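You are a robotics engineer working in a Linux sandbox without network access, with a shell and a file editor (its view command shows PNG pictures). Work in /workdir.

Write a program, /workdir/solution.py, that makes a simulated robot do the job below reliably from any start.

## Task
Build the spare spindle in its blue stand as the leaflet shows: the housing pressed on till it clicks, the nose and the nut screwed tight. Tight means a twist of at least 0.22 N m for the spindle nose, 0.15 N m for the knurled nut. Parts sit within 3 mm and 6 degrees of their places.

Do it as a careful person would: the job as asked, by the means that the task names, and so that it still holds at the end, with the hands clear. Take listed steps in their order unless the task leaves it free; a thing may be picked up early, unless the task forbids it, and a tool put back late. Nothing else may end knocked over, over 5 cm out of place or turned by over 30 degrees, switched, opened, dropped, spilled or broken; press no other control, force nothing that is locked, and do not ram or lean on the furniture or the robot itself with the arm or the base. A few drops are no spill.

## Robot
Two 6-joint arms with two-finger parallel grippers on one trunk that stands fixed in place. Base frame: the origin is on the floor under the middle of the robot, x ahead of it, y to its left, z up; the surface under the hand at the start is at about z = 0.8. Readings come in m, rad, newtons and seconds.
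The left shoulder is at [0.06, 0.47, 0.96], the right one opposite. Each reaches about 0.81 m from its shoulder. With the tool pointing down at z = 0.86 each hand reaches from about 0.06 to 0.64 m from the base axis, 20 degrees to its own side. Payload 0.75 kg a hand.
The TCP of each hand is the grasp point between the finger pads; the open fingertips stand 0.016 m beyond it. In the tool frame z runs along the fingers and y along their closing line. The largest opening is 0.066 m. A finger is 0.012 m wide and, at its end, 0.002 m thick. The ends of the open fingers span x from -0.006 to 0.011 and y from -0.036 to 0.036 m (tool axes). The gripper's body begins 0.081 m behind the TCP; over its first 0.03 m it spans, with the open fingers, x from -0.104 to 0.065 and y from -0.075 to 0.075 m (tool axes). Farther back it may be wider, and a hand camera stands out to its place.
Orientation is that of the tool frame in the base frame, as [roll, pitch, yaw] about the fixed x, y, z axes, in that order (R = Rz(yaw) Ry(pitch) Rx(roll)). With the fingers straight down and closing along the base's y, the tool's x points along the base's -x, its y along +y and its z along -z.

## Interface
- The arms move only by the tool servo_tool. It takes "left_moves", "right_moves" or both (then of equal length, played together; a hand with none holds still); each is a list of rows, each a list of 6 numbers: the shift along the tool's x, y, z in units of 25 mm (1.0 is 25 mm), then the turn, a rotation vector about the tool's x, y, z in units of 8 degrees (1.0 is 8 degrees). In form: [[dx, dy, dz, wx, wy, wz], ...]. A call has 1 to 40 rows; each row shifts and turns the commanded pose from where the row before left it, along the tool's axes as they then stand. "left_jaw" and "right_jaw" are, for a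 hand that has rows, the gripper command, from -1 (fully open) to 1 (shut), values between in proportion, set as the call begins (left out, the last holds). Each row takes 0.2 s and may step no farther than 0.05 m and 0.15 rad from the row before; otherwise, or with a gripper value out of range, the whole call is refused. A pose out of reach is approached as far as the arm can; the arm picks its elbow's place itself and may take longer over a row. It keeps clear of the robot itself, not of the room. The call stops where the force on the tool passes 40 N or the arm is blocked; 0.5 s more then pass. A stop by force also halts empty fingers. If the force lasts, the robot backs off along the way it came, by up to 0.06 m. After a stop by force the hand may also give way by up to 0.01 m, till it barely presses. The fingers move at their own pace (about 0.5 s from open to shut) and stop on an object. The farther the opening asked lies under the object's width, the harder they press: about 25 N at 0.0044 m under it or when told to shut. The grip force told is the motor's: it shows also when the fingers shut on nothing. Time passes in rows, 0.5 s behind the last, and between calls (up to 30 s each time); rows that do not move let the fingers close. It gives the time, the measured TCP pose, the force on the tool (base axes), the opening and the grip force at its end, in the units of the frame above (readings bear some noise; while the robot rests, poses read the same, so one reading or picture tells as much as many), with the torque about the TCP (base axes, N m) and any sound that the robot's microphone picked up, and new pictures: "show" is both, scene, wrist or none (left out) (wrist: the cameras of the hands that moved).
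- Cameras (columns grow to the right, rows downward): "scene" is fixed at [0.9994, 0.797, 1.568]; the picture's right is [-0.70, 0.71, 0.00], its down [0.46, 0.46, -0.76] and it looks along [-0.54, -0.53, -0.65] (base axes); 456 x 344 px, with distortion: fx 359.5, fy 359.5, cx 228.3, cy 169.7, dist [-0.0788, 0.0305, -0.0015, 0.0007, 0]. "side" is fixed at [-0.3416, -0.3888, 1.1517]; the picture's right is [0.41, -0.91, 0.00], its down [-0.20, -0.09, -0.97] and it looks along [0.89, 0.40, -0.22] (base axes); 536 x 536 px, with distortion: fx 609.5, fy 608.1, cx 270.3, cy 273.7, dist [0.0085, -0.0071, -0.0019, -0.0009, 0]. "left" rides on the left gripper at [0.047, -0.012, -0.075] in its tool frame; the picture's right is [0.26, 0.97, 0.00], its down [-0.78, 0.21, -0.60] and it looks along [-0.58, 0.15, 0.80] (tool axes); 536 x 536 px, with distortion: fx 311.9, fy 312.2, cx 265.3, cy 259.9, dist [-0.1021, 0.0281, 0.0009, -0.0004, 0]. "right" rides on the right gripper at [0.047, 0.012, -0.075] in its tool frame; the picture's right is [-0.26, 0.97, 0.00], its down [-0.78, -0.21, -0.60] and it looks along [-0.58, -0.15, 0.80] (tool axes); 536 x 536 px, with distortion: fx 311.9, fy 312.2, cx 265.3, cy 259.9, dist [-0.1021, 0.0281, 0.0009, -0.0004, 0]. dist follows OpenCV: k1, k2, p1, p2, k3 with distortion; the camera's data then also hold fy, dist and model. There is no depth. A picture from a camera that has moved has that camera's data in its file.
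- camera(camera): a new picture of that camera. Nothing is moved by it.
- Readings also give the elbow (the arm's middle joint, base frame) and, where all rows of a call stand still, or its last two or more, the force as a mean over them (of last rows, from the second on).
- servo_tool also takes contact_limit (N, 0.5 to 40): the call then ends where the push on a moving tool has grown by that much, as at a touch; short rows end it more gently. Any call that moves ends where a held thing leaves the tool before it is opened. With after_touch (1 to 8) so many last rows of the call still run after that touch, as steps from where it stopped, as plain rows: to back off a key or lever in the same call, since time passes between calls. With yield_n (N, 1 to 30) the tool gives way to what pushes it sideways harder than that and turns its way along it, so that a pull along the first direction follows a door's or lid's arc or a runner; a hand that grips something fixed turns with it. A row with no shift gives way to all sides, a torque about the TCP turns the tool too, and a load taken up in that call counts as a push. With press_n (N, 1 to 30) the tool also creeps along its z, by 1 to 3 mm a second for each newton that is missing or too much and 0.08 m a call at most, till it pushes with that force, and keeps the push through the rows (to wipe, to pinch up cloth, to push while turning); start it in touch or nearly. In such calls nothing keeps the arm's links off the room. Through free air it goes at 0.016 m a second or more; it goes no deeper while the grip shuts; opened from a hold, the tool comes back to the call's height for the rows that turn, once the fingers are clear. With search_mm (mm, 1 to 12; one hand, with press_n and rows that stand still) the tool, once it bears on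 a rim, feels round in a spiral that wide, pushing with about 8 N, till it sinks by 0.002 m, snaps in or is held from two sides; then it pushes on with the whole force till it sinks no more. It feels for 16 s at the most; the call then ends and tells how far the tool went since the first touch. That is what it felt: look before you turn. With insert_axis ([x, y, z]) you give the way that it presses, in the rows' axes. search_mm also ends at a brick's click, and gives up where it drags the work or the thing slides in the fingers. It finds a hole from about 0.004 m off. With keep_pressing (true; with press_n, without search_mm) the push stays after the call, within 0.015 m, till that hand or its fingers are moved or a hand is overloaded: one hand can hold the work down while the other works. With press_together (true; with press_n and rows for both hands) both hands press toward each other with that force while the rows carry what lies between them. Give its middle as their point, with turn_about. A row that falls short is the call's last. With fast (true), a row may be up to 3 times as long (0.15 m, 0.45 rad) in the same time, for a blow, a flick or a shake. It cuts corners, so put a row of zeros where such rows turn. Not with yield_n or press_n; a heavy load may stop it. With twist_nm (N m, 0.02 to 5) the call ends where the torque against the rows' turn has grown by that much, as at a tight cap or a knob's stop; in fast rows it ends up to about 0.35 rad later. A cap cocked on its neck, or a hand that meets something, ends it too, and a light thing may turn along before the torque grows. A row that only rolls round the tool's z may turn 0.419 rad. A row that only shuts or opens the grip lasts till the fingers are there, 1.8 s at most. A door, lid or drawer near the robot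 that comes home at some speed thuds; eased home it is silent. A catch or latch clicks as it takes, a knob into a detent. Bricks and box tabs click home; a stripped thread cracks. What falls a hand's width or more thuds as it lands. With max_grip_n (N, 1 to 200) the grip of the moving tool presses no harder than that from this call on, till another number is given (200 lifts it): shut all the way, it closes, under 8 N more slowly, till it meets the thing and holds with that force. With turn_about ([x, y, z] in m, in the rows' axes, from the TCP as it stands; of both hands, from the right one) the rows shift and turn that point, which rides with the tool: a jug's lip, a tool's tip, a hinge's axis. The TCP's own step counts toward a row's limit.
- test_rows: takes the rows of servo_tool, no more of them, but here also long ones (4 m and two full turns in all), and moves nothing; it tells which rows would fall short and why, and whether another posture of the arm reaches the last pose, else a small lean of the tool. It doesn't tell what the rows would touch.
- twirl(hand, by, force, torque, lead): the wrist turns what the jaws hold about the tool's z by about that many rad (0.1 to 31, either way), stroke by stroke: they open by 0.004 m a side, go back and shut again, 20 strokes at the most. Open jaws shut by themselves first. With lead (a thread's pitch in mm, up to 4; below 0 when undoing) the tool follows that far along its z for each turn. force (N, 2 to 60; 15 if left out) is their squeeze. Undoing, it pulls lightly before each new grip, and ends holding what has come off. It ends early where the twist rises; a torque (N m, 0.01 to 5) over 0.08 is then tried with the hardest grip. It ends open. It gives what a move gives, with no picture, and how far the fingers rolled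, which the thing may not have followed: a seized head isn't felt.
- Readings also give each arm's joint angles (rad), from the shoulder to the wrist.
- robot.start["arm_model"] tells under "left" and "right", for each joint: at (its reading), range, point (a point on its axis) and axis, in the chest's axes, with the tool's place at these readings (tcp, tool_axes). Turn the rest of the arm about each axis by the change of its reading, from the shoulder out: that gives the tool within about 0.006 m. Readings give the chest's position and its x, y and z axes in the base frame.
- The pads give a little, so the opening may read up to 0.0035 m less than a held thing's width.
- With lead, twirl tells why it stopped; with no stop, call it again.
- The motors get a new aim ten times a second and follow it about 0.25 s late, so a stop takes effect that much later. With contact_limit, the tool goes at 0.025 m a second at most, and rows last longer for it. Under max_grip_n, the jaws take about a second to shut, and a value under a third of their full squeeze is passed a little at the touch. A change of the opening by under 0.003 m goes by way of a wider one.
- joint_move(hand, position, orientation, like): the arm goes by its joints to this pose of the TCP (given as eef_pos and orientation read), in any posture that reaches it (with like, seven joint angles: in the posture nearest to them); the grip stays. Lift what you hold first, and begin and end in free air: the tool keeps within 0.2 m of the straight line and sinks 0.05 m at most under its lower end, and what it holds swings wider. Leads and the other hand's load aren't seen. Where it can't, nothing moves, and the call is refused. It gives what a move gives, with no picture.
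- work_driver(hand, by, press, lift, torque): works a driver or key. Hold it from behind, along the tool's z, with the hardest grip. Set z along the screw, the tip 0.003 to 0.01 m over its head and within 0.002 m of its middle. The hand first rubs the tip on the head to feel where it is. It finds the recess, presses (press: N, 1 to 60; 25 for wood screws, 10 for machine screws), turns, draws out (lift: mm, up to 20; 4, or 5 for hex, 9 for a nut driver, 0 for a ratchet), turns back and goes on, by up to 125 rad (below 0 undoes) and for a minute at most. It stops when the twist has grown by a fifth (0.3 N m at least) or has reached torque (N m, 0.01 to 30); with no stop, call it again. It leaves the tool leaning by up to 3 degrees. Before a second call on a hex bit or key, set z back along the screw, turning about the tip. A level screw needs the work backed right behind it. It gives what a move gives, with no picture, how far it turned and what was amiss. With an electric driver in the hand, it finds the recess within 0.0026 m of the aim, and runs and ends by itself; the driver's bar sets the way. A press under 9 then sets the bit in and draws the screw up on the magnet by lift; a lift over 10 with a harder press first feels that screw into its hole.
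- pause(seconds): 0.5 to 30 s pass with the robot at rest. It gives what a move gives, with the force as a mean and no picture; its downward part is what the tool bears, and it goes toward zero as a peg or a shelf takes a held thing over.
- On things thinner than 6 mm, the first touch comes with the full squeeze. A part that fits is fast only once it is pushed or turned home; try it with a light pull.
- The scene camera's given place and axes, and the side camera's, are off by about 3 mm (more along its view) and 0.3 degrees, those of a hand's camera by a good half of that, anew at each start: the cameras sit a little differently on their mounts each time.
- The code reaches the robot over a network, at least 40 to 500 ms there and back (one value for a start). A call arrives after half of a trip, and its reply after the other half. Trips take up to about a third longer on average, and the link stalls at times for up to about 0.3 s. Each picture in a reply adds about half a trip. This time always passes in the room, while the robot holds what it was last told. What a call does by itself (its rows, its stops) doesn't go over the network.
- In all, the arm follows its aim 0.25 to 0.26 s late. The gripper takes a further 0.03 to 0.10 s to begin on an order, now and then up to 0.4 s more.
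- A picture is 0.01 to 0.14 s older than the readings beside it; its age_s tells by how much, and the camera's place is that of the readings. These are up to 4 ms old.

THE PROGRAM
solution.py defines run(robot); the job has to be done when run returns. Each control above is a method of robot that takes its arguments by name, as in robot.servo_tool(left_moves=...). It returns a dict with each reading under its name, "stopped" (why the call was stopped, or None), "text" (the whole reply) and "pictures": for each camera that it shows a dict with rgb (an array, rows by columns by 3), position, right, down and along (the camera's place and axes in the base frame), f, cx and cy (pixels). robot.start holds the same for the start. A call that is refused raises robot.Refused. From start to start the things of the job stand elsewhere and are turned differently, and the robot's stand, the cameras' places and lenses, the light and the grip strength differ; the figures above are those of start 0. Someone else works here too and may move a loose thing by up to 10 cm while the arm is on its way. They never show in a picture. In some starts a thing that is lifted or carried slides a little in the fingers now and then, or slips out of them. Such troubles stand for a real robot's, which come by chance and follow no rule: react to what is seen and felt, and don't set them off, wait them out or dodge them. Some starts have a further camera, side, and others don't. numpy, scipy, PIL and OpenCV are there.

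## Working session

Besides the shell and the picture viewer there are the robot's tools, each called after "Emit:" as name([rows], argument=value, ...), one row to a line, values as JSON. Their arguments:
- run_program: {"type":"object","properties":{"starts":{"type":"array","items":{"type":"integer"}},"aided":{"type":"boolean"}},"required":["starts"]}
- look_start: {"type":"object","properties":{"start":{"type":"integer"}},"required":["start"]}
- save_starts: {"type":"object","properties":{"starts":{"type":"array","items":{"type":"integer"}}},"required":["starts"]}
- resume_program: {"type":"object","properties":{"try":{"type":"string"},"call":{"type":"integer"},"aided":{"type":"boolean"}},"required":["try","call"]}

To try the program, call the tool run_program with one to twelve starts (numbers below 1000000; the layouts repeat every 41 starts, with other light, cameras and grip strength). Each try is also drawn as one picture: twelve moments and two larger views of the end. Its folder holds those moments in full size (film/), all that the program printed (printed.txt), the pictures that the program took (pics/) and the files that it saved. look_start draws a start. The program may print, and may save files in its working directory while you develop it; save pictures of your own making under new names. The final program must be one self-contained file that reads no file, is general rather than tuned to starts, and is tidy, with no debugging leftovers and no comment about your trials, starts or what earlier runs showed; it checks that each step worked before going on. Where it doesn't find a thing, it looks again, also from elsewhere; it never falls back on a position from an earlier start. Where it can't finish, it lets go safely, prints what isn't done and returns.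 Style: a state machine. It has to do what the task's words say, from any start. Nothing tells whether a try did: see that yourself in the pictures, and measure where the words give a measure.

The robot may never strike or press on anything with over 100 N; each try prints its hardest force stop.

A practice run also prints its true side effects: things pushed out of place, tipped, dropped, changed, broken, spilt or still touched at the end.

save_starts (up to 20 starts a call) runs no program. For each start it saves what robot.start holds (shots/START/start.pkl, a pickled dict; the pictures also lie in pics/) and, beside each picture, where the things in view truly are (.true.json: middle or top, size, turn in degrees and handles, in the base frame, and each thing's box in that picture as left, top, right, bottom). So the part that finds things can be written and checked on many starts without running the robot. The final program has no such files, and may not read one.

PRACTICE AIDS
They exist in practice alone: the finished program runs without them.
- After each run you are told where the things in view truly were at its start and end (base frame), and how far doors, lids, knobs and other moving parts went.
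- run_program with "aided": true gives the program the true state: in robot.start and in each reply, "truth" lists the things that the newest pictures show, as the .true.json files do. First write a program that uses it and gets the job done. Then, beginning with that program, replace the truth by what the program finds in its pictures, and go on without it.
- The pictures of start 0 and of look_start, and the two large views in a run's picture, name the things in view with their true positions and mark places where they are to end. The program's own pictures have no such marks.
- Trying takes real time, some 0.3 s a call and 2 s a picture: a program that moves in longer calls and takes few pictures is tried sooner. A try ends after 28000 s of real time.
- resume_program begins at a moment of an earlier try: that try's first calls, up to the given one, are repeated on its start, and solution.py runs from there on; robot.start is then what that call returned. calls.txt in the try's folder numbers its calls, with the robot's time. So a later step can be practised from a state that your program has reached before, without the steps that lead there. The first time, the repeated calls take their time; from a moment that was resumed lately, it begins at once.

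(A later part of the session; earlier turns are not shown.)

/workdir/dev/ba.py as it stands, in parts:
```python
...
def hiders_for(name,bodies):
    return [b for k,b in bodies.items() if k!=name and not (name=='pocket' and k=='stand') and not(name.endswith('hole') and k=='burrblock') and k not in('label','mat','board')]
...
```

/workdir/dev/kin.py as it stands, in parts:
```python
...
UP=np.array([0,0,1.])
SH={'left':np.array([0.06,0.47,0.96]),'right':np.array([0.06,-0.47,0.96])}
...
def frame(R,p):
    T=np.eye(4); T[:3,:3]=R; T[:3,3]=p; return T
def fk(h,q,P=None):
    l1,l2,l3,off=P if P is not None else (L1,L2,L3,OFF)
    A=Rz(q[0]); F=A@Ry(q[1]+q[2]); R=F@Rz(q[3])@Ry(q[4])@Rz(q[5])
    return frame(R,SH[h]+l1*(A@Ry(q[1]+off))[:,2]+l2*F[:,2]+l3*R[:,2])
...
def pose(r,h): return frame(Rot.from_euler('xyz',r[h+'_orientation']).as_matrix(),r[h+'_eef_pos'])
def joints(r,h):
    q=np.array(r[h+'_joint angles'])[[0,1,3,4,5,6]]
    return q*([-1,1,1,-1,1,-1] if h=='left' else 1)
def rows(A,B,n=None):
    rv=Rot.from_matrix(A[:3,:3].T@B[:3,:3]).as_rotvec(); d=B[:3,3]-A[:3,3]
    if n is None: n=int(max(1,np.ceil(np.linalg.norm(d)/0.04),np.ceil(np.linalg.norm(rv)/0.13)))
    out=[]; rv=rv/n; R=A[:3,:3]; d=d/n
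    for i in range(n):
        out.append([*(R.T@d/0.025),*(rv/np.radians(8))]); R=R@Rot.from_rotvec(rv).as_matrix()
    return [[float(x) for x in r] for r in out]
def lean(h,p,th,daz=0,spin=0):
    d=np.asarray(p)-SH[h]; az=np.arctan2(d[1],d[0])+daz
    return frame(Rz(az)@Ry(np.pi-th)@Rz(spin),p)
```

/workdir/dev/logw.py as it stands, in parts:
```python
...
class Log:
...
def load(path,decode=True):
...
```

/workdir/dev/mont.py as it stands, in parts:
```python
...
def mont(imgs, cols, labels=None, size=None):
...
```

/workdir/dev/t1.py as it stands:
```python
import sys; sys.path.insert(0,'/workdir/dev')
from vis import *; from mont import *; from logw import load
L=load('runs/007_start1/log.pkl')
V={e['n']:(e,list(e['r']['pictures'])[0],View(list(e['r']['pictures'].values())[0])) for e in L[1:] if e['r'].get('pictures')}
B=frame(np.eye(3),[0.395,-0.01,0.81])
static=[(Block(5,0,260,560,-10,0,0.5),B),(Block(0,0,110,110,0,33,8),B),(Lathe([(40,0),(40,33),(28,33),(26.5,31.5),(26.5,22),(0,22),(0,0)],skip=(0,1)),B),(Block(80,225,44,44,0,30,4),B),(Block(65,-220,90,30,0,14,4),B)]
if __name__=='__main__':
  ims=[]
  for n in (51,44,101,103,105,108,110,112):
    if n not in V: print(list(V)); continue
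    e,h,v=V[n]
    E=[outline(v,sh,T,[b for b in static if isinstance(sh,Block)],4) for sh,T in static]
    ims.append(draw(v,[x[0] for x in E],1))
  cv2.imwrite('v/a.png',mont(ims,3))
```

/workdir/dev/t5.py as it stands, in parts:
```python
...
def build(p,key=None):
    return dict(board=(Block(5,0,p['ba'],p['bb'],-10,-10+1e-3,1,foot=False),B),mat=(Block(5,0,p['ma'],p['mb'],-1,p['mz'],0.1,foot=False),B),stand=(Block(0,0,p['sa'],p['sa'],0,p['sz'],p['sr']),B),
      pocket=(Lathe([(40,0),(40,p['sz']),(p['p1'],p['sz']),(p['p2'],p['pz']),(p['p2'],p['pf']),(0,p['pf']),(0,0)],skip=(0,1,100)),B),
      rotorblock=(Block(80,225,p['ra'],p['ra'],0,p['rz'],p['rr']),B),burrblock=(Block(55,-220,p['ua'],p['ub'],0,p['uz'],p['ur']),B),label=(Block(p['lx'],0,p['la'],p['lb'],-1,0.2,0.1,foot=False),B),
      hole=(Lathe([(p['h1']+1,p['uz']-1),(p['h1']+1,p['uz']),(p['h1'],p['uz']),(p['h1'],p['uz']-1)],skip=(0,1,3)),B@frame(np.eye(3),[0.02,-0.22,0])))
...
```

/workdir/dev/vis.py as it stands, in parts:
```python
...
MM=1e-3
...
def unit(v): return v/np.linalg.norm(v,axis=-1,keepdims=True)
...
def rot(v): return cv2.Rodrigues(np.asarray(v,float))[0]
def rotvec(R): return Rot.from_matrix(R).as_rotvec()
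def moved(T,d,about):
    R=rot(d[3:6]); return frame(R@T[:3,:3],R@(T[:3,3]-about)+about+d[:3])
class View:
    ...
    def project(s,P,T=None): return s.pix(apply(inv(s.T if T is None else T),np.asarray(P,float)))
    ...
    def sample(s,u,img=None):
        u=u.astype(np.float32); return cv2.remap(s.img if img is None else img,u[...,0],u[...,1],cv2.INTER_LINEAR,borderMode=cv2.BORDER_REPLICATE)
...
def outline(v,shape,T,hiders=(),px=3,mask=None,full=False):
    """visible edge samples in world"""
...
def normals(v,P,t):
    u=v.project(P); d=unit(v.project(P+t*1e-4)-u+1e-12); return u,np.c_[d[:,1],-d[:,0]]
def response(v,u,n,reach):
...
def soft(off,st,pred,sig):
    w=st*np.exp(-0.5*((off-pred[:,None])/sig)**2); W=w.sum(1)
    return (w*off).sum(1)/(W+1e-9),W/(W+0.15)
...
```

```bash
cd /workdir; cat > dev/t6.py <<'E'
from t5 import *
from scipy.optimize import least_squares
P,par=pickle.load(open('dev/poses007b.pkl','rb'))
# refit with top edges only, get H
def fitH(v,mask):
    b=build(par); b.pop('board')
    for sig in (1.5,1,0.8):
        E=[outline(v,sh,T,hiders_for(k,b),3,mask) for k,(sh,T) in b.items()]
        keep=[(e[2]<4)|(e[2]==8)|(k=='pocket') for e,k in zip(E,b)]
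        Pp=np.vstack([e[0][k] for e,k in zip(E,keep)]); t=np.vstack([e[1][k] for e,k in zip(E,keep)]); u,n=normals(v,Pp,t); off,st=response(v,u,n,int(2.5*sig+2))
        J=np.stack([((v.project(Pp,moved(v.T,d,v.T[:3,3]))-u)*n).sum(1)/1e-5 for d in np.eye(6)*1e-5],1); x=np.zeros(6)
        for _ in range(6):
            y,w=soft(off,st,J@x,sig); w2=w/(2*sig)**2; H=(J.T*w2)@J+np.diag([1e4]*3+[1e3]*3); x=np.linalg.solve(H,(J.T*w2)@y)
        v.T=moved(v.T,x,v.T[:3,3])
    return H
for h in SH:
    D=[]
    for n,(e,hh,v) in V.items():
        if hh!=h or n in (36,98): continue
        v.T=P[n]; H=fitH(v,np.load(f'dev/mask_{h}.npy')); Tt=pose(e['r'],h)
        if not D: X=inv(Tt)@v.read
        Tt=v.read@inv(X); q=ik(h,Tt); qr=joints(e['r'],h)
        if abs(q[3]-qr[3])>1.5: q=np.array([*q[:3],(q[3])%(2*np.pi)-np.pi,-q[4],(q[5])%(2*np.pi)-np.pi])
        if abs(q[4])<0.3: q=qr
        D.append((n,q,v.T,np.linalg.cholesky(H).T,inv(fk(h,q))@v.read,np.array(e['r'][h+'_force'])))
    def pred(x,q,X,mode):
        dq=x[:6].copy()
        if mode>=1:
            a,b,c=np.sin(q[1]+OFF),np.sin(q[1]+q[2]),np.sin(q[1]+q[2]+q[4])
            dq[1]+=x[12]*(0.55*a+0.35*b+0.1*c); dq[2]+=x[13]*(0.78*b+0.22*c); dq[4]+=x[14]*c
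        T=fk(h,q+dq)
        if mode>=2: T[:3,3]+=x[15:18]
        return T@X@frame(rot(x[9:12]),x[6:9])
    sd=np.r_[[0.05]*6,[0.002]*3,[0.005]*3,[0.03]*3,[0.005]*3]
    for mode in (0,1,2):
        def err(x,d):
            T=pred(x,d[1],d[4],mode); return np.r_[T[:3,3]-d[2][:3,3],rotvec(T[:3,:3]@d[2][:3,:3].T)]
        r=least_squares(lambda x:np.r_[np.concatenate([d[3]@err(x,d) for d in D]),x/sd],np.zeros(18),loss='soft_l1',x_scale=sd)
        Er=np.array([err(r.x,d) for d in D])*[1e3,1e3,1e3,57.3,57.3,57.3]
        print(h,mode,'cost',round(r.cost),'dq',np.degrees(r.x[:6]).round(2),'mount',(r.x[6:9]*1e3).round(1),np.degrees(r.x[9:12]).round(2),'sag',np.degrees(r.x[12:15]).round(2),(r.x[15:]*1e3).round(1),'rms',np.median(abs(Er),0).round(2))
    for d,e in zip(D,Er): print(d[0],e.round(2),(np.sqrt(np.diag(inv(d[3].T@d[3])))*[1e3,1e3,1e3,57.3,57.3,57.3]).round(2),d[5])
E
time python3 dev/t6.py
```

```text
left 0 cost 417 dq [ 0.09 -1.61  1.5  -2.6  -2.15  3.34] mount [-0.2 -3.3 -0.8] [-0.03  0.04  0.05] sag [0. 0. 0.] [0. 0. 0.] rms [0.87 0.64 0.61 0.1  0.17 0.08]
left 1 cost 340 dq [ 0.26 -1.98  1.65 -2.53 -1.89  3.46] mount [-1.6 -3.5 -1.9] [-0.16 -0.04  0.01] sag [ 0.84 -0.51 -0.16] [0. 0. 0.] rms [0.55 1.01 0.75 0.13 0.16 0.07]
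left 2 cost 128 dq [ 0.77  0.6  -1.12 -2.48 -1.67  3.96] mount [ 1.7  0.7 -2.4] [ 0.09 -0.18 -0.18] sag [-0.6   0.38 -0.18] [-12.3   1.9  -1. ] rms [0.4  0.49 0.66 0.1  0.14 0.1 ]
54 [-2.39 -2.07  0.98  0.25 -0.03  0.7 ] [0.2  0.26 0.22 0.05 0.07 0.05] [0.9 0.1 2.6]
58 [ 0.71 -0.42  0.37  0.21 -0.09  0.1 ] [0.26 0.43 0.51 0.08 0.1  0.08] [ 0.8 -0.4  2.6]
62 [ 0.28 -0.56 -1.22  0.05 -0.12 -0.01] [0.14 0.16 0.25 0.04 0.06 0.04] [ 1.8 -1.5  1.4]
66 [ 0.23 -0.84 -1.17  0.11 -0.24 -0.  ] [0.18 0.26 0.32 0.05 0.08 0.07] [ 0.3 -1.   2.4]
70 [ 0.4   0.29 -0.07 -0.07 -0.01 -0.14] [0.32 0.25 0.26 0.06 0.08 0.09] [ 0.7 -1.   2.7]
74 [ 0.28 -0.06 -0.31  0.01 -0.17 -0.13] [0.47 0.4  0.34 0.08 0.07 0.15] [ 0.8 -1.2  1.8]
78 [-0.46 -0.02 -0.44  0.   -0.18 -0.07] [0.17 0.15 0.16 0.05 0.05 0.06] [ 0.5 -0.5  2.1]
82 [ 0.28  0.33 -0.44 -0.06 -0.14 -0.24] [0.17 0.16 0.17 0.04 0.05 0.09] [0.5 0.  2.2]
86 [ 0.07  0.61  0.14 -0.16 -0.05  0.02] [0.52 0.53 0.27 0.11 0.13 0.07] [ 0.3 -0.3  2.3]
90 [ 0.34  0.49 -0.07 -0.03 -0.04 -0.21] [0.45 0.36 0.3  0.07 0.1  0.09] [0.3 0.3 2.6]
94 [ 1.   -0.45  0.66  0.1   0.28 -0.01] [1.3  1.23 0.77 0.25 0.26 0.09] [ 1.5 -1.8  1.9]
101 [-0.88 -1.08 -1.79  0.1  -0.2  -0.01] [1.   0.65 0.91 0.1  0.18 0.07] [ 0.6  0.5 -2.4]
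103 [-2.68  0.06 -1.97 -0.1  -0.38  0.13] [1.39 0.73 0.47 0.1  0.21 0.06] [-5.5  5.6 -4.5]
105 [-1.86  1.05 -1.11 -0.14 -0.32  0.08] [1.09 0.98 0.4  0.15 0.19 0.08] [ 0.9 -0.8  2.8]
107 [-0.3   0.97 -1.47 -0.21 -0.08  0.11] [2.72 2.75 1.37 0.41 0.4  0.11] [ 3.7 -3.6  1.5]
right 0 cost 316 dq [-0.31 -0.71  0.92  2.21 -1.91  1.63] mount [ 0.  -1.8 -0.2] [-0.33 -0.13 -0.07] sag [0. 0. 0.] [0. 0. 0.] rms [0.83 1.21 0.82 0.11 0.16 0.15]
right 1 cost 205 dq [-0.41 -1.5   1.49  2.16 -1.95  1.62] mount [ 1.1 -1.7  0.5] [-0.21 -0.06 -0.04] sag [ 0.96 -0.42  0.03] [0. 0. 0.] rms [0.9  1.12 0.48 0.12 0.23 0.12]
right 2 cost 133 dq [-0.67 -0.06  0.19  2.04 -2.02  1.42] mount [ 0.8 -0.5 -0.4] [ 0.01 -0.05  0.01] sag [ 0.11 -0.13 -0.07] [-5.5 -1.8 -0.1] rms [0.46 0.5  0.55 0.07 0.16 0.07]
4 [ 0.27 -0.13  0.13  0.03  0.12  0.04] [0.19 0.33 0.36 0.06 0.07 0.06] [0.8 0.5 2.1]
8 [-1.16  1.78 -0.05 -0.26 -0.32  0.01] [0.26 0.52 0.49 0.08 0.09 0.08] [0.3 0.2 2. ]
12 [-0.46  0.5   0.72 -0.04  0.1  -0.07] [0.25 0.31 0.52 0.07 0.1  0.07] [0.3 1.1 2. ]
16 [ 0.21 -6.11 -0.55  0.19 -0.31  0.22] [0.61 0.37 0.83 0.1  0.13 0.11] [0.4 0.  3.5]
20 [ 0.04  0.31 -0.03 -0.02 -0.04 -0.03] [0.46 0.45 0.61 0.18 0.15 0.08] [ 0.2 -0.3  2.4]
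24 [ 1.23 -2.66  0.7   0.13  0.2   0.73] [1.27 0.65 0.96 0.28 0.18 0.17] [ 1.2 -0.4  1.7]
28 [-0.1   0.73  0.34 -0.14  0.05 -0.18] [0.25 0.34 0.21 0.08 0.09 0.06] [0.6 0.9 1.4]
32 [-0.21  0.66 -0.17 -0.07  0.04 -0.26] [0.24 0.28 0.26 0.06 0.06 0.08] [1.1 0.1 1.3]
40 [-0.81  0.06 -0.65 -0.03 -0.33  0.02] [1.11 0.84 0.68 0.2  0.37 0.23] [0.2 1.4 2.7]
44 [ 0.48 -0.34  0.16  0.11  0.16  0.08] [0.18 0.21 0.2  0.07 0.06 0.07] [1.1 1.  2. ]
48 [ 0.37  0.17 -0.01 -0.01  0.07  0.  ] [0.16 0.14 0.18 0.05 0.05 0.08] [1.  0.4 2.1]
51 [-0.16 -1.1  -1.24  0.12 -0.12  0.08] [0.9  0.82 0.88 0.12 0.17 0.08] [3.3 2.4 0.8]
110 [-2.01 -0.33 -1.19 -0.05 -0.37  0.12] [1.34 0.99 0.43 0.14 0.2  0.07] [-5.1 -5.2 -4.5]
112 [-2.48 -0.19 -0.66  0.04 -0.45 -0.03] [1.02 0.97 0.37 0.15 0.18 0.08] [1.2 0.9 2.8]
114 [-2.77 -3.46 -1.48  0.54 -0.47  0.04] [1.97 2.63 0.97 0.39 0.29 0.1 ] [3.9 3.6 1.2]
real	0m29.988s
user	0m29.368s
sys	0m0.416s
```

```bash
cd /workdir; cat > dev/rect.py <<'E'
from vis import *; from mont import *
def rect(v,o,ex,ey,xr,yr,s,gain=None,grid=5):
    X,Y=np.meshgrid(np.arange(xr[0],xr[1],1/s),np.arange(yr[1],yr[0],-1/s))
    W=o+(X[...,None]*ex+Y[...,None]*ey)*MM; im=v.sample(v.project(W.reshape(-1,3)).reshape(*X.shape,2),v.rgb.astype(np.float32))[...,::-1]
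    im=(np.clip(im/np.percentile(im,99),0,1)**0.65*255).astype(np.uint8).copy()
    for x in range(xr[0],xr[1],grid):
        for y in range(yr[0],yr[1],grid): cv2.circle(im,(int((x-xr[0])*s),int((yr[1]-y)*s)),1,(0,0,255) if x==0 or y==0 else (0,255,0) if x%10==0 and y%10==0 else (0,120,0),-1)
    return im
def side(v,o,xr,yr,s,a=UP):
    d=o-v.T[:3,3]; ex=unit(np.cross(d,a)); return rect(v,o,ex,a,xr,yr,s)
def top(v,o,r,s):
    d=o-v.T[:3,3]; ex=unit(np.cross(d,UP)); return rect(v,o,ex,np.cross(UP,ex),(-r,r),(-r,r),s)
E
cat > dev/t7.py <<'E'
from t5 import *; from rect import *
P,par=pickle.load(open('dev/poses007b.pkl','rb'))
for n in P: V[n][2].T=P[n]
T={t['name']:t for t in L[0]['r']['truth']}
def o(n,z): return np.r_[T[n]['centre'][:2],z]
ims=[top(V[4][2],o('rear cover',0.836),30,6),side(V[8][2],o('rear cover',0.81),(-30,30),(-15,45),6),top(V[28][2],o('spindle nose',0.846),30,6),side(V[32][2],o('spindle nose',0.81),(-30,30),(-15,45),6),
 top(V[70][2],o('knurled nut',0.832),20,9),side(V[74][2],o('knurled nut',0.81),(-20,20),(-10,30),9),top(V[86][2],o('motor housing',0.885),30,6),side(V[90][2],o('motor housing',0.81),(-45,45),(0,90),4),
 top(V[54][2],o('cooling fan',0.82),25,7),top(V[62][2],o('large bearing',0.823),20,9),top(V[12][2],o('dust ring',0.819),20,9),top(V[86][2],o('small bearing',0.822),20,9),
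 side(V[90][2],o('rotor',0.84),(-40,40),(-5,75),4.5),side(V[98][2],o('rotor',0.90),(-40,40),(-5,75),4.5),top(V[94][2],o('rotor',0.968),15,12),side(V[40][2],o('long trimming burr',0.81),(-25,25),(5,55),7)]
cv2.imwrite('v/a.png',mont(ims,4,size=(360,360)))
E
time python3 dev/t7.py
```

```text
real	0m4.200s
user	0m4.679s
sys	0m0.679s
```

View /workdir/v/a.png

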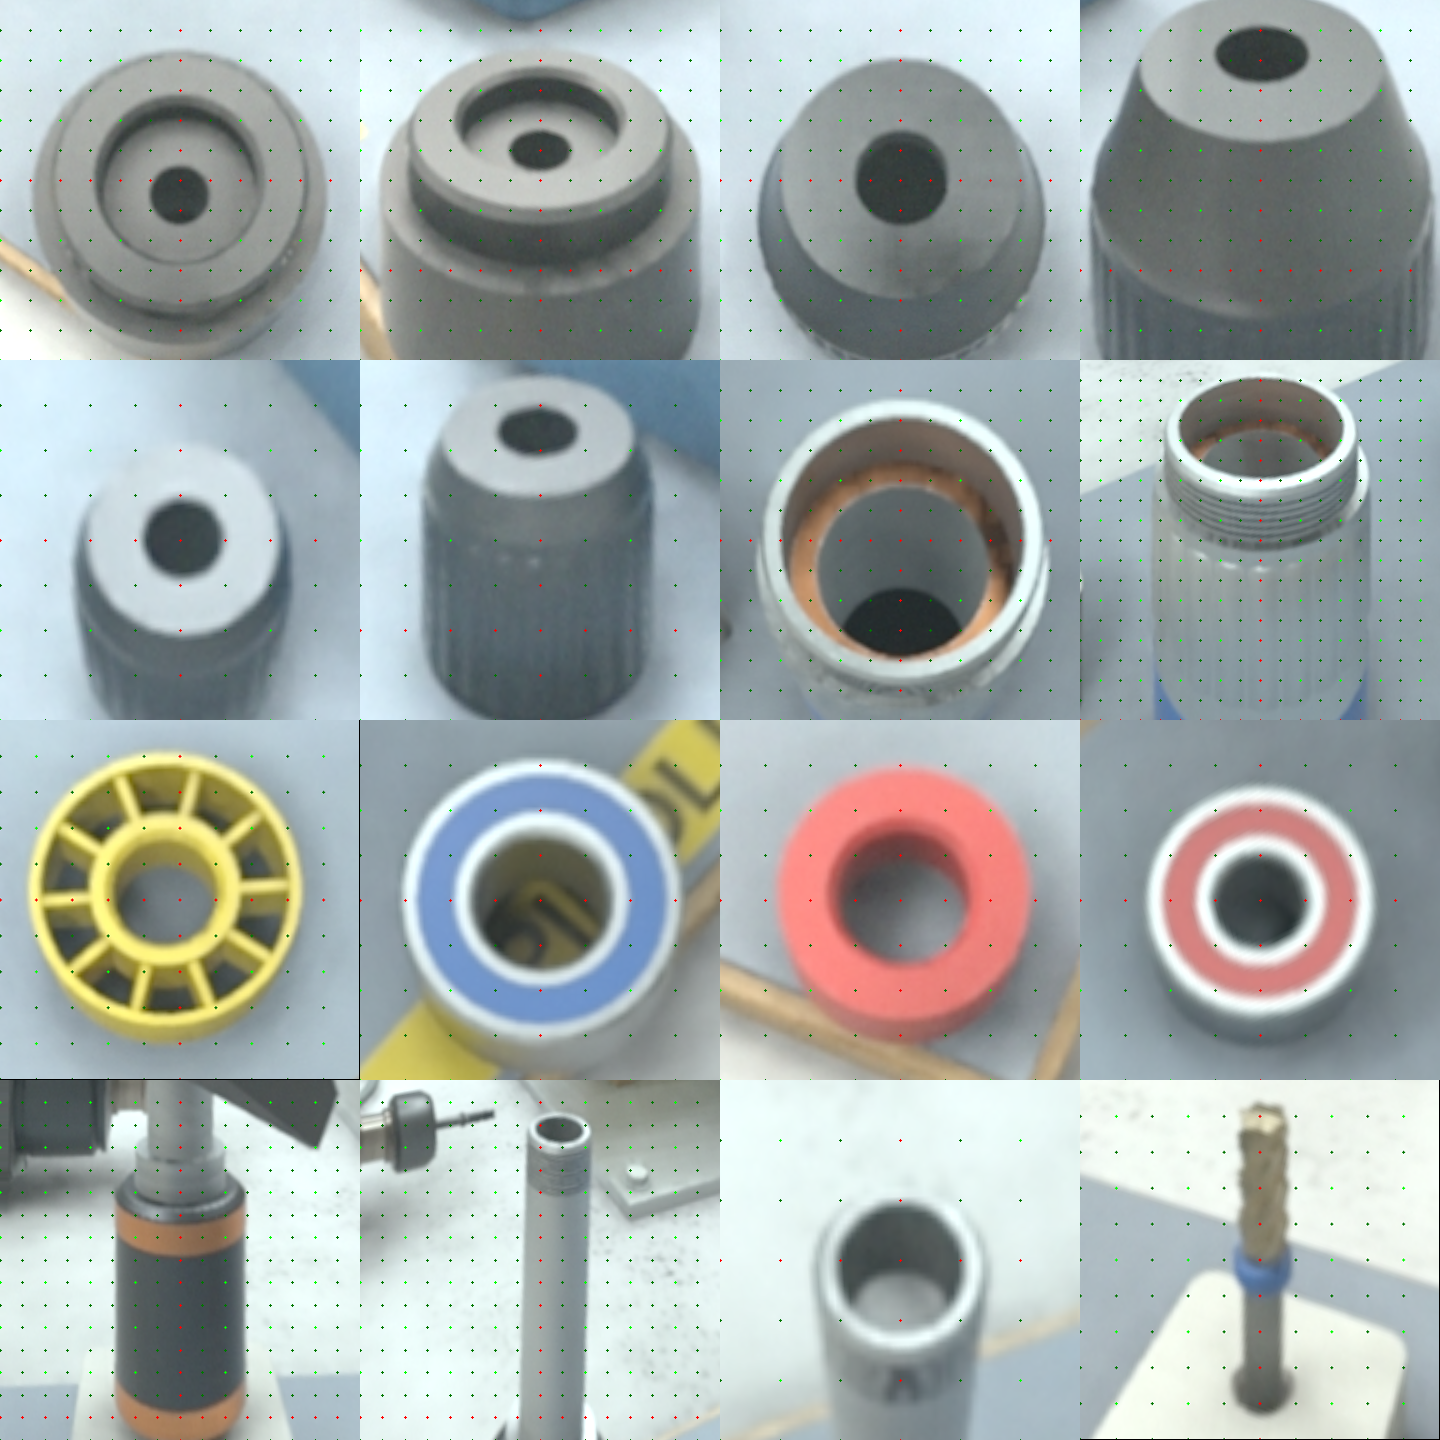

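```bash
cd /workdir; cat > dev/t8.py <<'E'
import sys; sys.path.insert(0,'/workdir/dev')
from vis import *; from logw import load
def jac(h,q):
    T=fk(h,q); return np.array([np.r_[(fk(h,q+d)[:3,3]-T[:3,3]),rotvec(fk(h,q+d)[:3,:3]@T[:3,:3].T)]/1e-6 for d in np.eye(6)*1e-6]).T
def ikn(h,T,q):
    q=q.copy()
    for _ in range(8):
        M=fk(h,q); e=np.r_[T[:3,3]-M[:3,3],rotvec(T[:3,:3]@M[:3,:3].T)]; J=jac(h,q); q+=np.linalg.solve(J.T@J+1e-6*np.eye(6),J.T@e)
    return q
if __name__=='__main__':
 for run in ('006','007'):
  L=load(f'runs/{run}_start1/log.pkl',False)
  for h in SH:
    C=pose(L[0]['r'],h); D=[]; ql=joints(L[0]['r'],h)
    for e in L[1:]:
        rw=e['kw'].get(h+'_moves')
        if e['name']!='servo_tool' or not rw: continue
        for r in rw: C=C@frame(rot(np.array(r[3:])*np.radians(8)),np.array(r[:3])*0.025)
        q=joints(e['r'],h); qm=ikn(h,pose(e['r'],h),q); qc=ikn(h,C,q)
        tau=jac(h,qm).T@np.r_[e['r'][h+'_force'],e['r'][h+'_torque']]
        if abs(q[4])>0.4: D.append((qc-qm,tau,q-ql,len(rw)>1 and not any(rw[-1]),q))
        ql=q
    if len(D)<10: continue
    E=np.array([d[0] for d in D]); Tq=np.array([d[1] for d in D]); M=np.array([d[2] for d in D])
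    print(run,h,len(D))
    for j in range(6):
        a=np.polyfit(E[:,j],Tq[:,j],1); p=M[:,j]>0.0025; n=M[:,j]<-0.0025
        print(' j',j,'slope %.1f off %.2f corr %.2f'%(a[0],a[1],np.corrcoef(E[:,j],Tq[:,j])[0,1]),'lag+ mrad',np.percentile(E[p,j]*1e3,[10,50,90]).round(1) if p.any() else '','lag-',np.percentile(E[n,j]*1e3,[10,50,90]).round(1) if n.any() else '')
    if run=='007' and h=='right':
        for d in D[:24]: print((d[0]*1e3).round(1),d[2].round(2),d[3],d[4].round(1))
E
python3 dev/t8.py
```

```text
006 right 102
 j 0 slope -34.4 off 0.00 corr -0.26 lag+ mrad [2.2 3.7 3.8] lag- [-3.7 -2.6 -1.5]
 j 1 slope -7.5 off 0.07 corr -0.13 lag+ mrad [10.5 11.5 13. ] lag- [-29.6 -29.  -28. ]
 j 2 slope -149.1 off -0.11 corr -0.91 lag+ mrad [3.7 6.3 9.7] lag- [-11.4  -9.4  -7.8]
 j 3 slope 3.3 off 0.02 corr 0.13 lag+ mrad [-3.9 -1.4 -0.7] lag- [-8.2 -5.3 -4.5]
 j 4 slope 103.9 off 0.21 corr 0.79 lag+ mrad [1.6 3.2 4.7] lag- [-7.9 -5.9 -2.2]
 j 5 slope 2.8 off -0.00 corr 0.30 lag+ mrad [3.9 7.4 7.8] lag- [-1.3  0.2  3.8]
007 left 37
 j 0 slope -19.4 off -0.01 corr -0.23 lag+ mrad [-2.3  0.9  4.6] lag- [-5.5 -2.3 -0.3]
 j 1 slope -23.1 off 0.10 corr -0.48 lag+ mrad [ 5.  11.4 17.9] lag- [-28.8 -19.3  -9.8]
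 j 2 slope -92.9 off -0.27 corr -0.89 lag+ mrad [ 3.1  8.1 11.7] lag- [-20.1 -12.1  -8.7]
 j 3 slope -2.9 off 0.01 corr -0.24 lag+ mrad [-12.5   0.9   8.2] lag- [-10.9   5.5  15.4]
 j 4 slope 44.1 off 0.04 corr 0.62 lag+ mrad [ 3.4  8.8 11.9] lag- [-14.8  -8.9  -1.4]
 j 5 slope -0.5 off 0.00 corr -0.21 lag+ mrad [-14.1   2.6  10. ] lag- [-6.6 -1.2 15.2]
007 right 35
 j 0 slope 7.8 off -0.00 corr 0.09 lag+ mrad [1.  2.5 4. ] lag- [-1.4  1.1  8.2]
 j 1 slope -23.5 off 0.08 corr -0.56 lag+ mrad [ 6.3 11.5 15.8] lag- [-29.6 -19.7  -9.5]
 j 2 slope -80.3 off -0.10 corr -0.90 lag+ mrad [ 4.5  9.  13. ] lag- [-16.3 -13.1 -10.4]
 j 3 slope -1.8 off -0.01 corr -0.18 lag+ mrad [-23.3 -15.8  -5.4] lag- [-18.9  -6.2   1. ]
 j 4 slope 33.7 off -0.03 corr 0.56 lag+ mrad [ 3.6  7.9 11.1] lag- [-15.9  -7.9  -3.5]
 j 5 slope 0.1 off 0.00 corr 0.06 lag+ mrad [-0.5  7.1 18.2] lag- [ 0.7 10.5 22. ]
[-0.3 13.7  7.3 -1.6 -7.   0.1] [-0.07  0.02  0.31  0.   -0.36 -1.04] False [1.  0.2 1.5 0.  1.4 0. ]
[-0.2 11.5 12.4 -1.9 -7.9  2.9] [ 0.    0.14  0.24  0.   -0.37 -0.  ] True [ 1.   0.3  1.8  0.   1.1 -0. ]
[  1.1 -22.3 -11.3  -1.5   8.6   3.4] [-0.   -0.1  -0.22  0.    0.36  0.  ] False [ 1.   0.2  1.5  0.   1.4 -0. ]
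[  1.8 -13.3   8.7  -8.5 -11.4  10.5] [-0.   -0.46  0.66  0.01 -0.92 -0.01] False [ 1.  -0.2  2.2  0.   0.5 -0. ]
[  6.7 -12.8 -13.  -12.8   7.7  16.6] [-0.01 -0.27 -0.19 -0.02  0.5   0.02] False [ 1.  -0.2  2.2  0.   0.5 -0. ]
[  1.1  16.1 -10.2 -10.9   8.1   6.7] [-0.23  0.06 -0.25 -0.    0.86  0.01] False [ 0.7 -0.2  2.   0.   1.3 -0. ]
[  2.4  17.3   4.4 -11.5  -3.8  12.1] [-0.    0.22  0.26  0.   -0.49 -0.  ] True [ 0.7  0.   2.2  0.   0.9 -0. ]
[  4.2 -12.5 -11.6 -10.7   7.   11.8] [ 0.   -0.19 -0.26 -0.    0.49  0.  ] False [ 0.7 -0.2  2.   0.   1.3 -0. ]
[  9.2  -9.5   7.2 -20.8  -4.9  21.1] [-0.01 -0.51  0.53  0.01 -0.73 -0.01] False [ 0.7 -0.7  2.5  0.   0.6 -0. ]
[  8.2  -2.5 -15.4 -24.6  10.7  26.7] [-0.   -0.46 -0.29  0.08  0.77 -0.08] False [ 0.7 -0.7  2.5  0.   0.6 -0. ]
[ -0.   14.7 -13.3 -11.    8.5  12.5] [-0.22  0.61 -0.67 -0.02  0.75  0.01] False [ 0.5 -0.1  1.9  0.   1.4 -0. ]
[ 0.2 11.5  8.8 -9.9 -8.3  9.6] [ 0.    0.22  0.25  0.   -0.47  0.  ] True [ 0.5  0.1  2.1  0.   0.9 -0. ]
[  0.3 -19.7 -13.2 -10.7   8.8   9.7] [ 0.   -0.18 -0.25  0.    0.47  0.  ] False [ 0.5 -0.   1.9  0.   1.4 -0. ]
[  6.   -7.8   2.5 -20.   -1.7  13.3] [-0.01 -0.49  0.57  0.01 -0.8  -0.01] False [ 0.5 -0.5  2.4  0.   0.6 -0. ]
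[ -2.3 -14.9 -16.1 -15.8  15.    8. ] [ 0.   -0.44 -0.26  0.08  0.72 -0.07] False [ 0.5 -0.5  2.4  0.   0.5 -0. ]
[ 0.8 10.3 -7.8 -0.4  2.5 -0.6] [ 0.25  0.87 -1.16 -0.02  0.97  0.01] False [0.8 0.3 1.3 0.  1.5 0. ]
[ 1.1  6.3 11.6 -3.9 -6.8  4.1] [ 0.    0.1   0.22  0.   -0.33 -0.  ] True [ 0.8  0.4  1.5  0.   1.2 -0. ]
[  1.4 -25.2 -15.2  -3.5   7.4   3.2] [-0.   -0.06 -0.22  0.    0.32  0.  ] False [ 0.8  0.4  1.3  0.   1.5 -0. ]
[  5.  -19.7  12.5 -22.3 -16.9  22.2] [-0.   -0.46  0.75  0.02 -0.99 -0.02] False [ 0.8 -0.1  2.   0.   0.5 -0. ]
[  2.3 -17.4 -16.7 -17.4  11.   18.4] [-0.   -0.2  -0.17 -0.07  0.4   0.07] False [ 0.8 -0.1  2.1  0.   0.5 -0. ]
[ -2.3   9.  -12.8  -8.6  10.8   7.5] [-0.24  0.52 -0.91 -0.01  1.06  0.01] False [ 0.5  0.4  1.2  0.   1.5 -0. ]
[-0.5  6.3 11.  -9.1 -7.4  6.8] [-0.    0.06  0.21  0.   -0.28  0.  ] True [ 0.5  0.5  1.4  0.   1.3 -0. ]
[ -0.4 -29.6 -13.5  -8.3   9.    8.3] [ 0.   -0.03 -0.21  0.    0.28  0.  ] False [ 0.5  0.5  1.2  0.   1.5 -0. ]
[  0.9 -24.5  12.2 -23.3 -15.8  21.5] [-0.   -0.48  0.8   0.02 -1.03 -0.02] False [ 0.5 -0.   2.   0.   0.5 -0. ]
```

```bash
cd /workdir; cat > solution.py <<'E'
import sys; sys.path.insert(0,'/workdir/dev')
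from t8 import *
from logw import Log
import time
def run(robot):
    robot=Log(robot); print(time.time())
    T={t['name']:t for t in robot.start['truth']}; S=np.array(T['spindle build stand']['centre'])
    C={}; Q={}
    for h in SH:
        s=np.sign(SH[h][1]); C[h]=lean(h,[0.38,0.12*s,1.03],0.6); Q[h]=ik(h,C[h])
        r=robot.joint_move(hand=h,position=C[h][:3,3].tolist(),orientation=Rot.from_matrix(C[h][:3,:3]).as_euler('xyz').tolist())
    def go(B,n=2,still=1,**kw):
        for h in B: kw[h+'_moves']=rows(C[h],B[h],n)+[[0]*6]*still; C[h]=B[h]
        return robot.servo_tool(**kw)
    def lag(r,h): return (ikn(h,C[h],Q[h])-ikn(h,pose(r,h),Q[h]))*1e3
    for d in (1,-1,1,-1):
        sg=np.array([1,1,-1,1,1,1])*d
        r=go({h:fk(h,Q[h]+0.04*sg) for h in SH})
        for h in SH: print(h,d,lag(r,h).round(1),r[h+'_force'],r[h+'_torque'])
    for i in range(2):
        r=robot.pause(seconds=3)
        for h in SH: print(h,'pause',lag(r,h).round(1),r[h+'_force'],r[h+'_torque'])
    for j in (0,0.5,1):
        r=go({h:fk(h,Q[h]) for h in SH},1,3,left_jaw=j,right_jaw=j,show='wrist'); print(r['left_gripper_width'],r['right_gripper_width'],r['left_grip_force'])
    h='right' if S[1]<0 else 'left'; o='left' if h=='right' else 'right'
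    d=unit(np.r_[(S-SH[h])[:2],0]); p=np.r_[S[:2]+np.array([-0.035,0.035*np.sign(SH[h][1])]),0.875]
    go({h:lean(h,p+[0,0,0.1],0.6)},6); 
    do=unit(np.r_[(p-SH[o])[:2],0])
    go({o:lean(o,p-0.10*do+[0,0,0.07],0.7)},8,show='wrist')
    r=go({h:lean(h,p,0.6)},5); Q[h]=ik(h,C[h]); robot.camera(camera=o)
    for k in range(1,16):
        r=go({h:lean(h,p-[0,0,0.004*k],0.6)},1,2); M=pose(r,h)
        print(k,((M[:3,3]-p)@d*1e3).round(1),((M[2,3]-p[2])*1e3).round(1),lag(r,h).round(1),np.array([d@r[h+'_mean force'],r[h+'_mean force'][2]]).round(1),r[h+'_torque'],r['stopped'])
        if abs(r[h+'_mean force'][2])>22: break
    robot.camera(camera=o)
    go({h:lean(h,p+[0,0,0.03],0.6)},5,**{h+'_jaw':-1}); robot.camera(camera=o)
    print(time.time())
E
```

```text
(no output)
```

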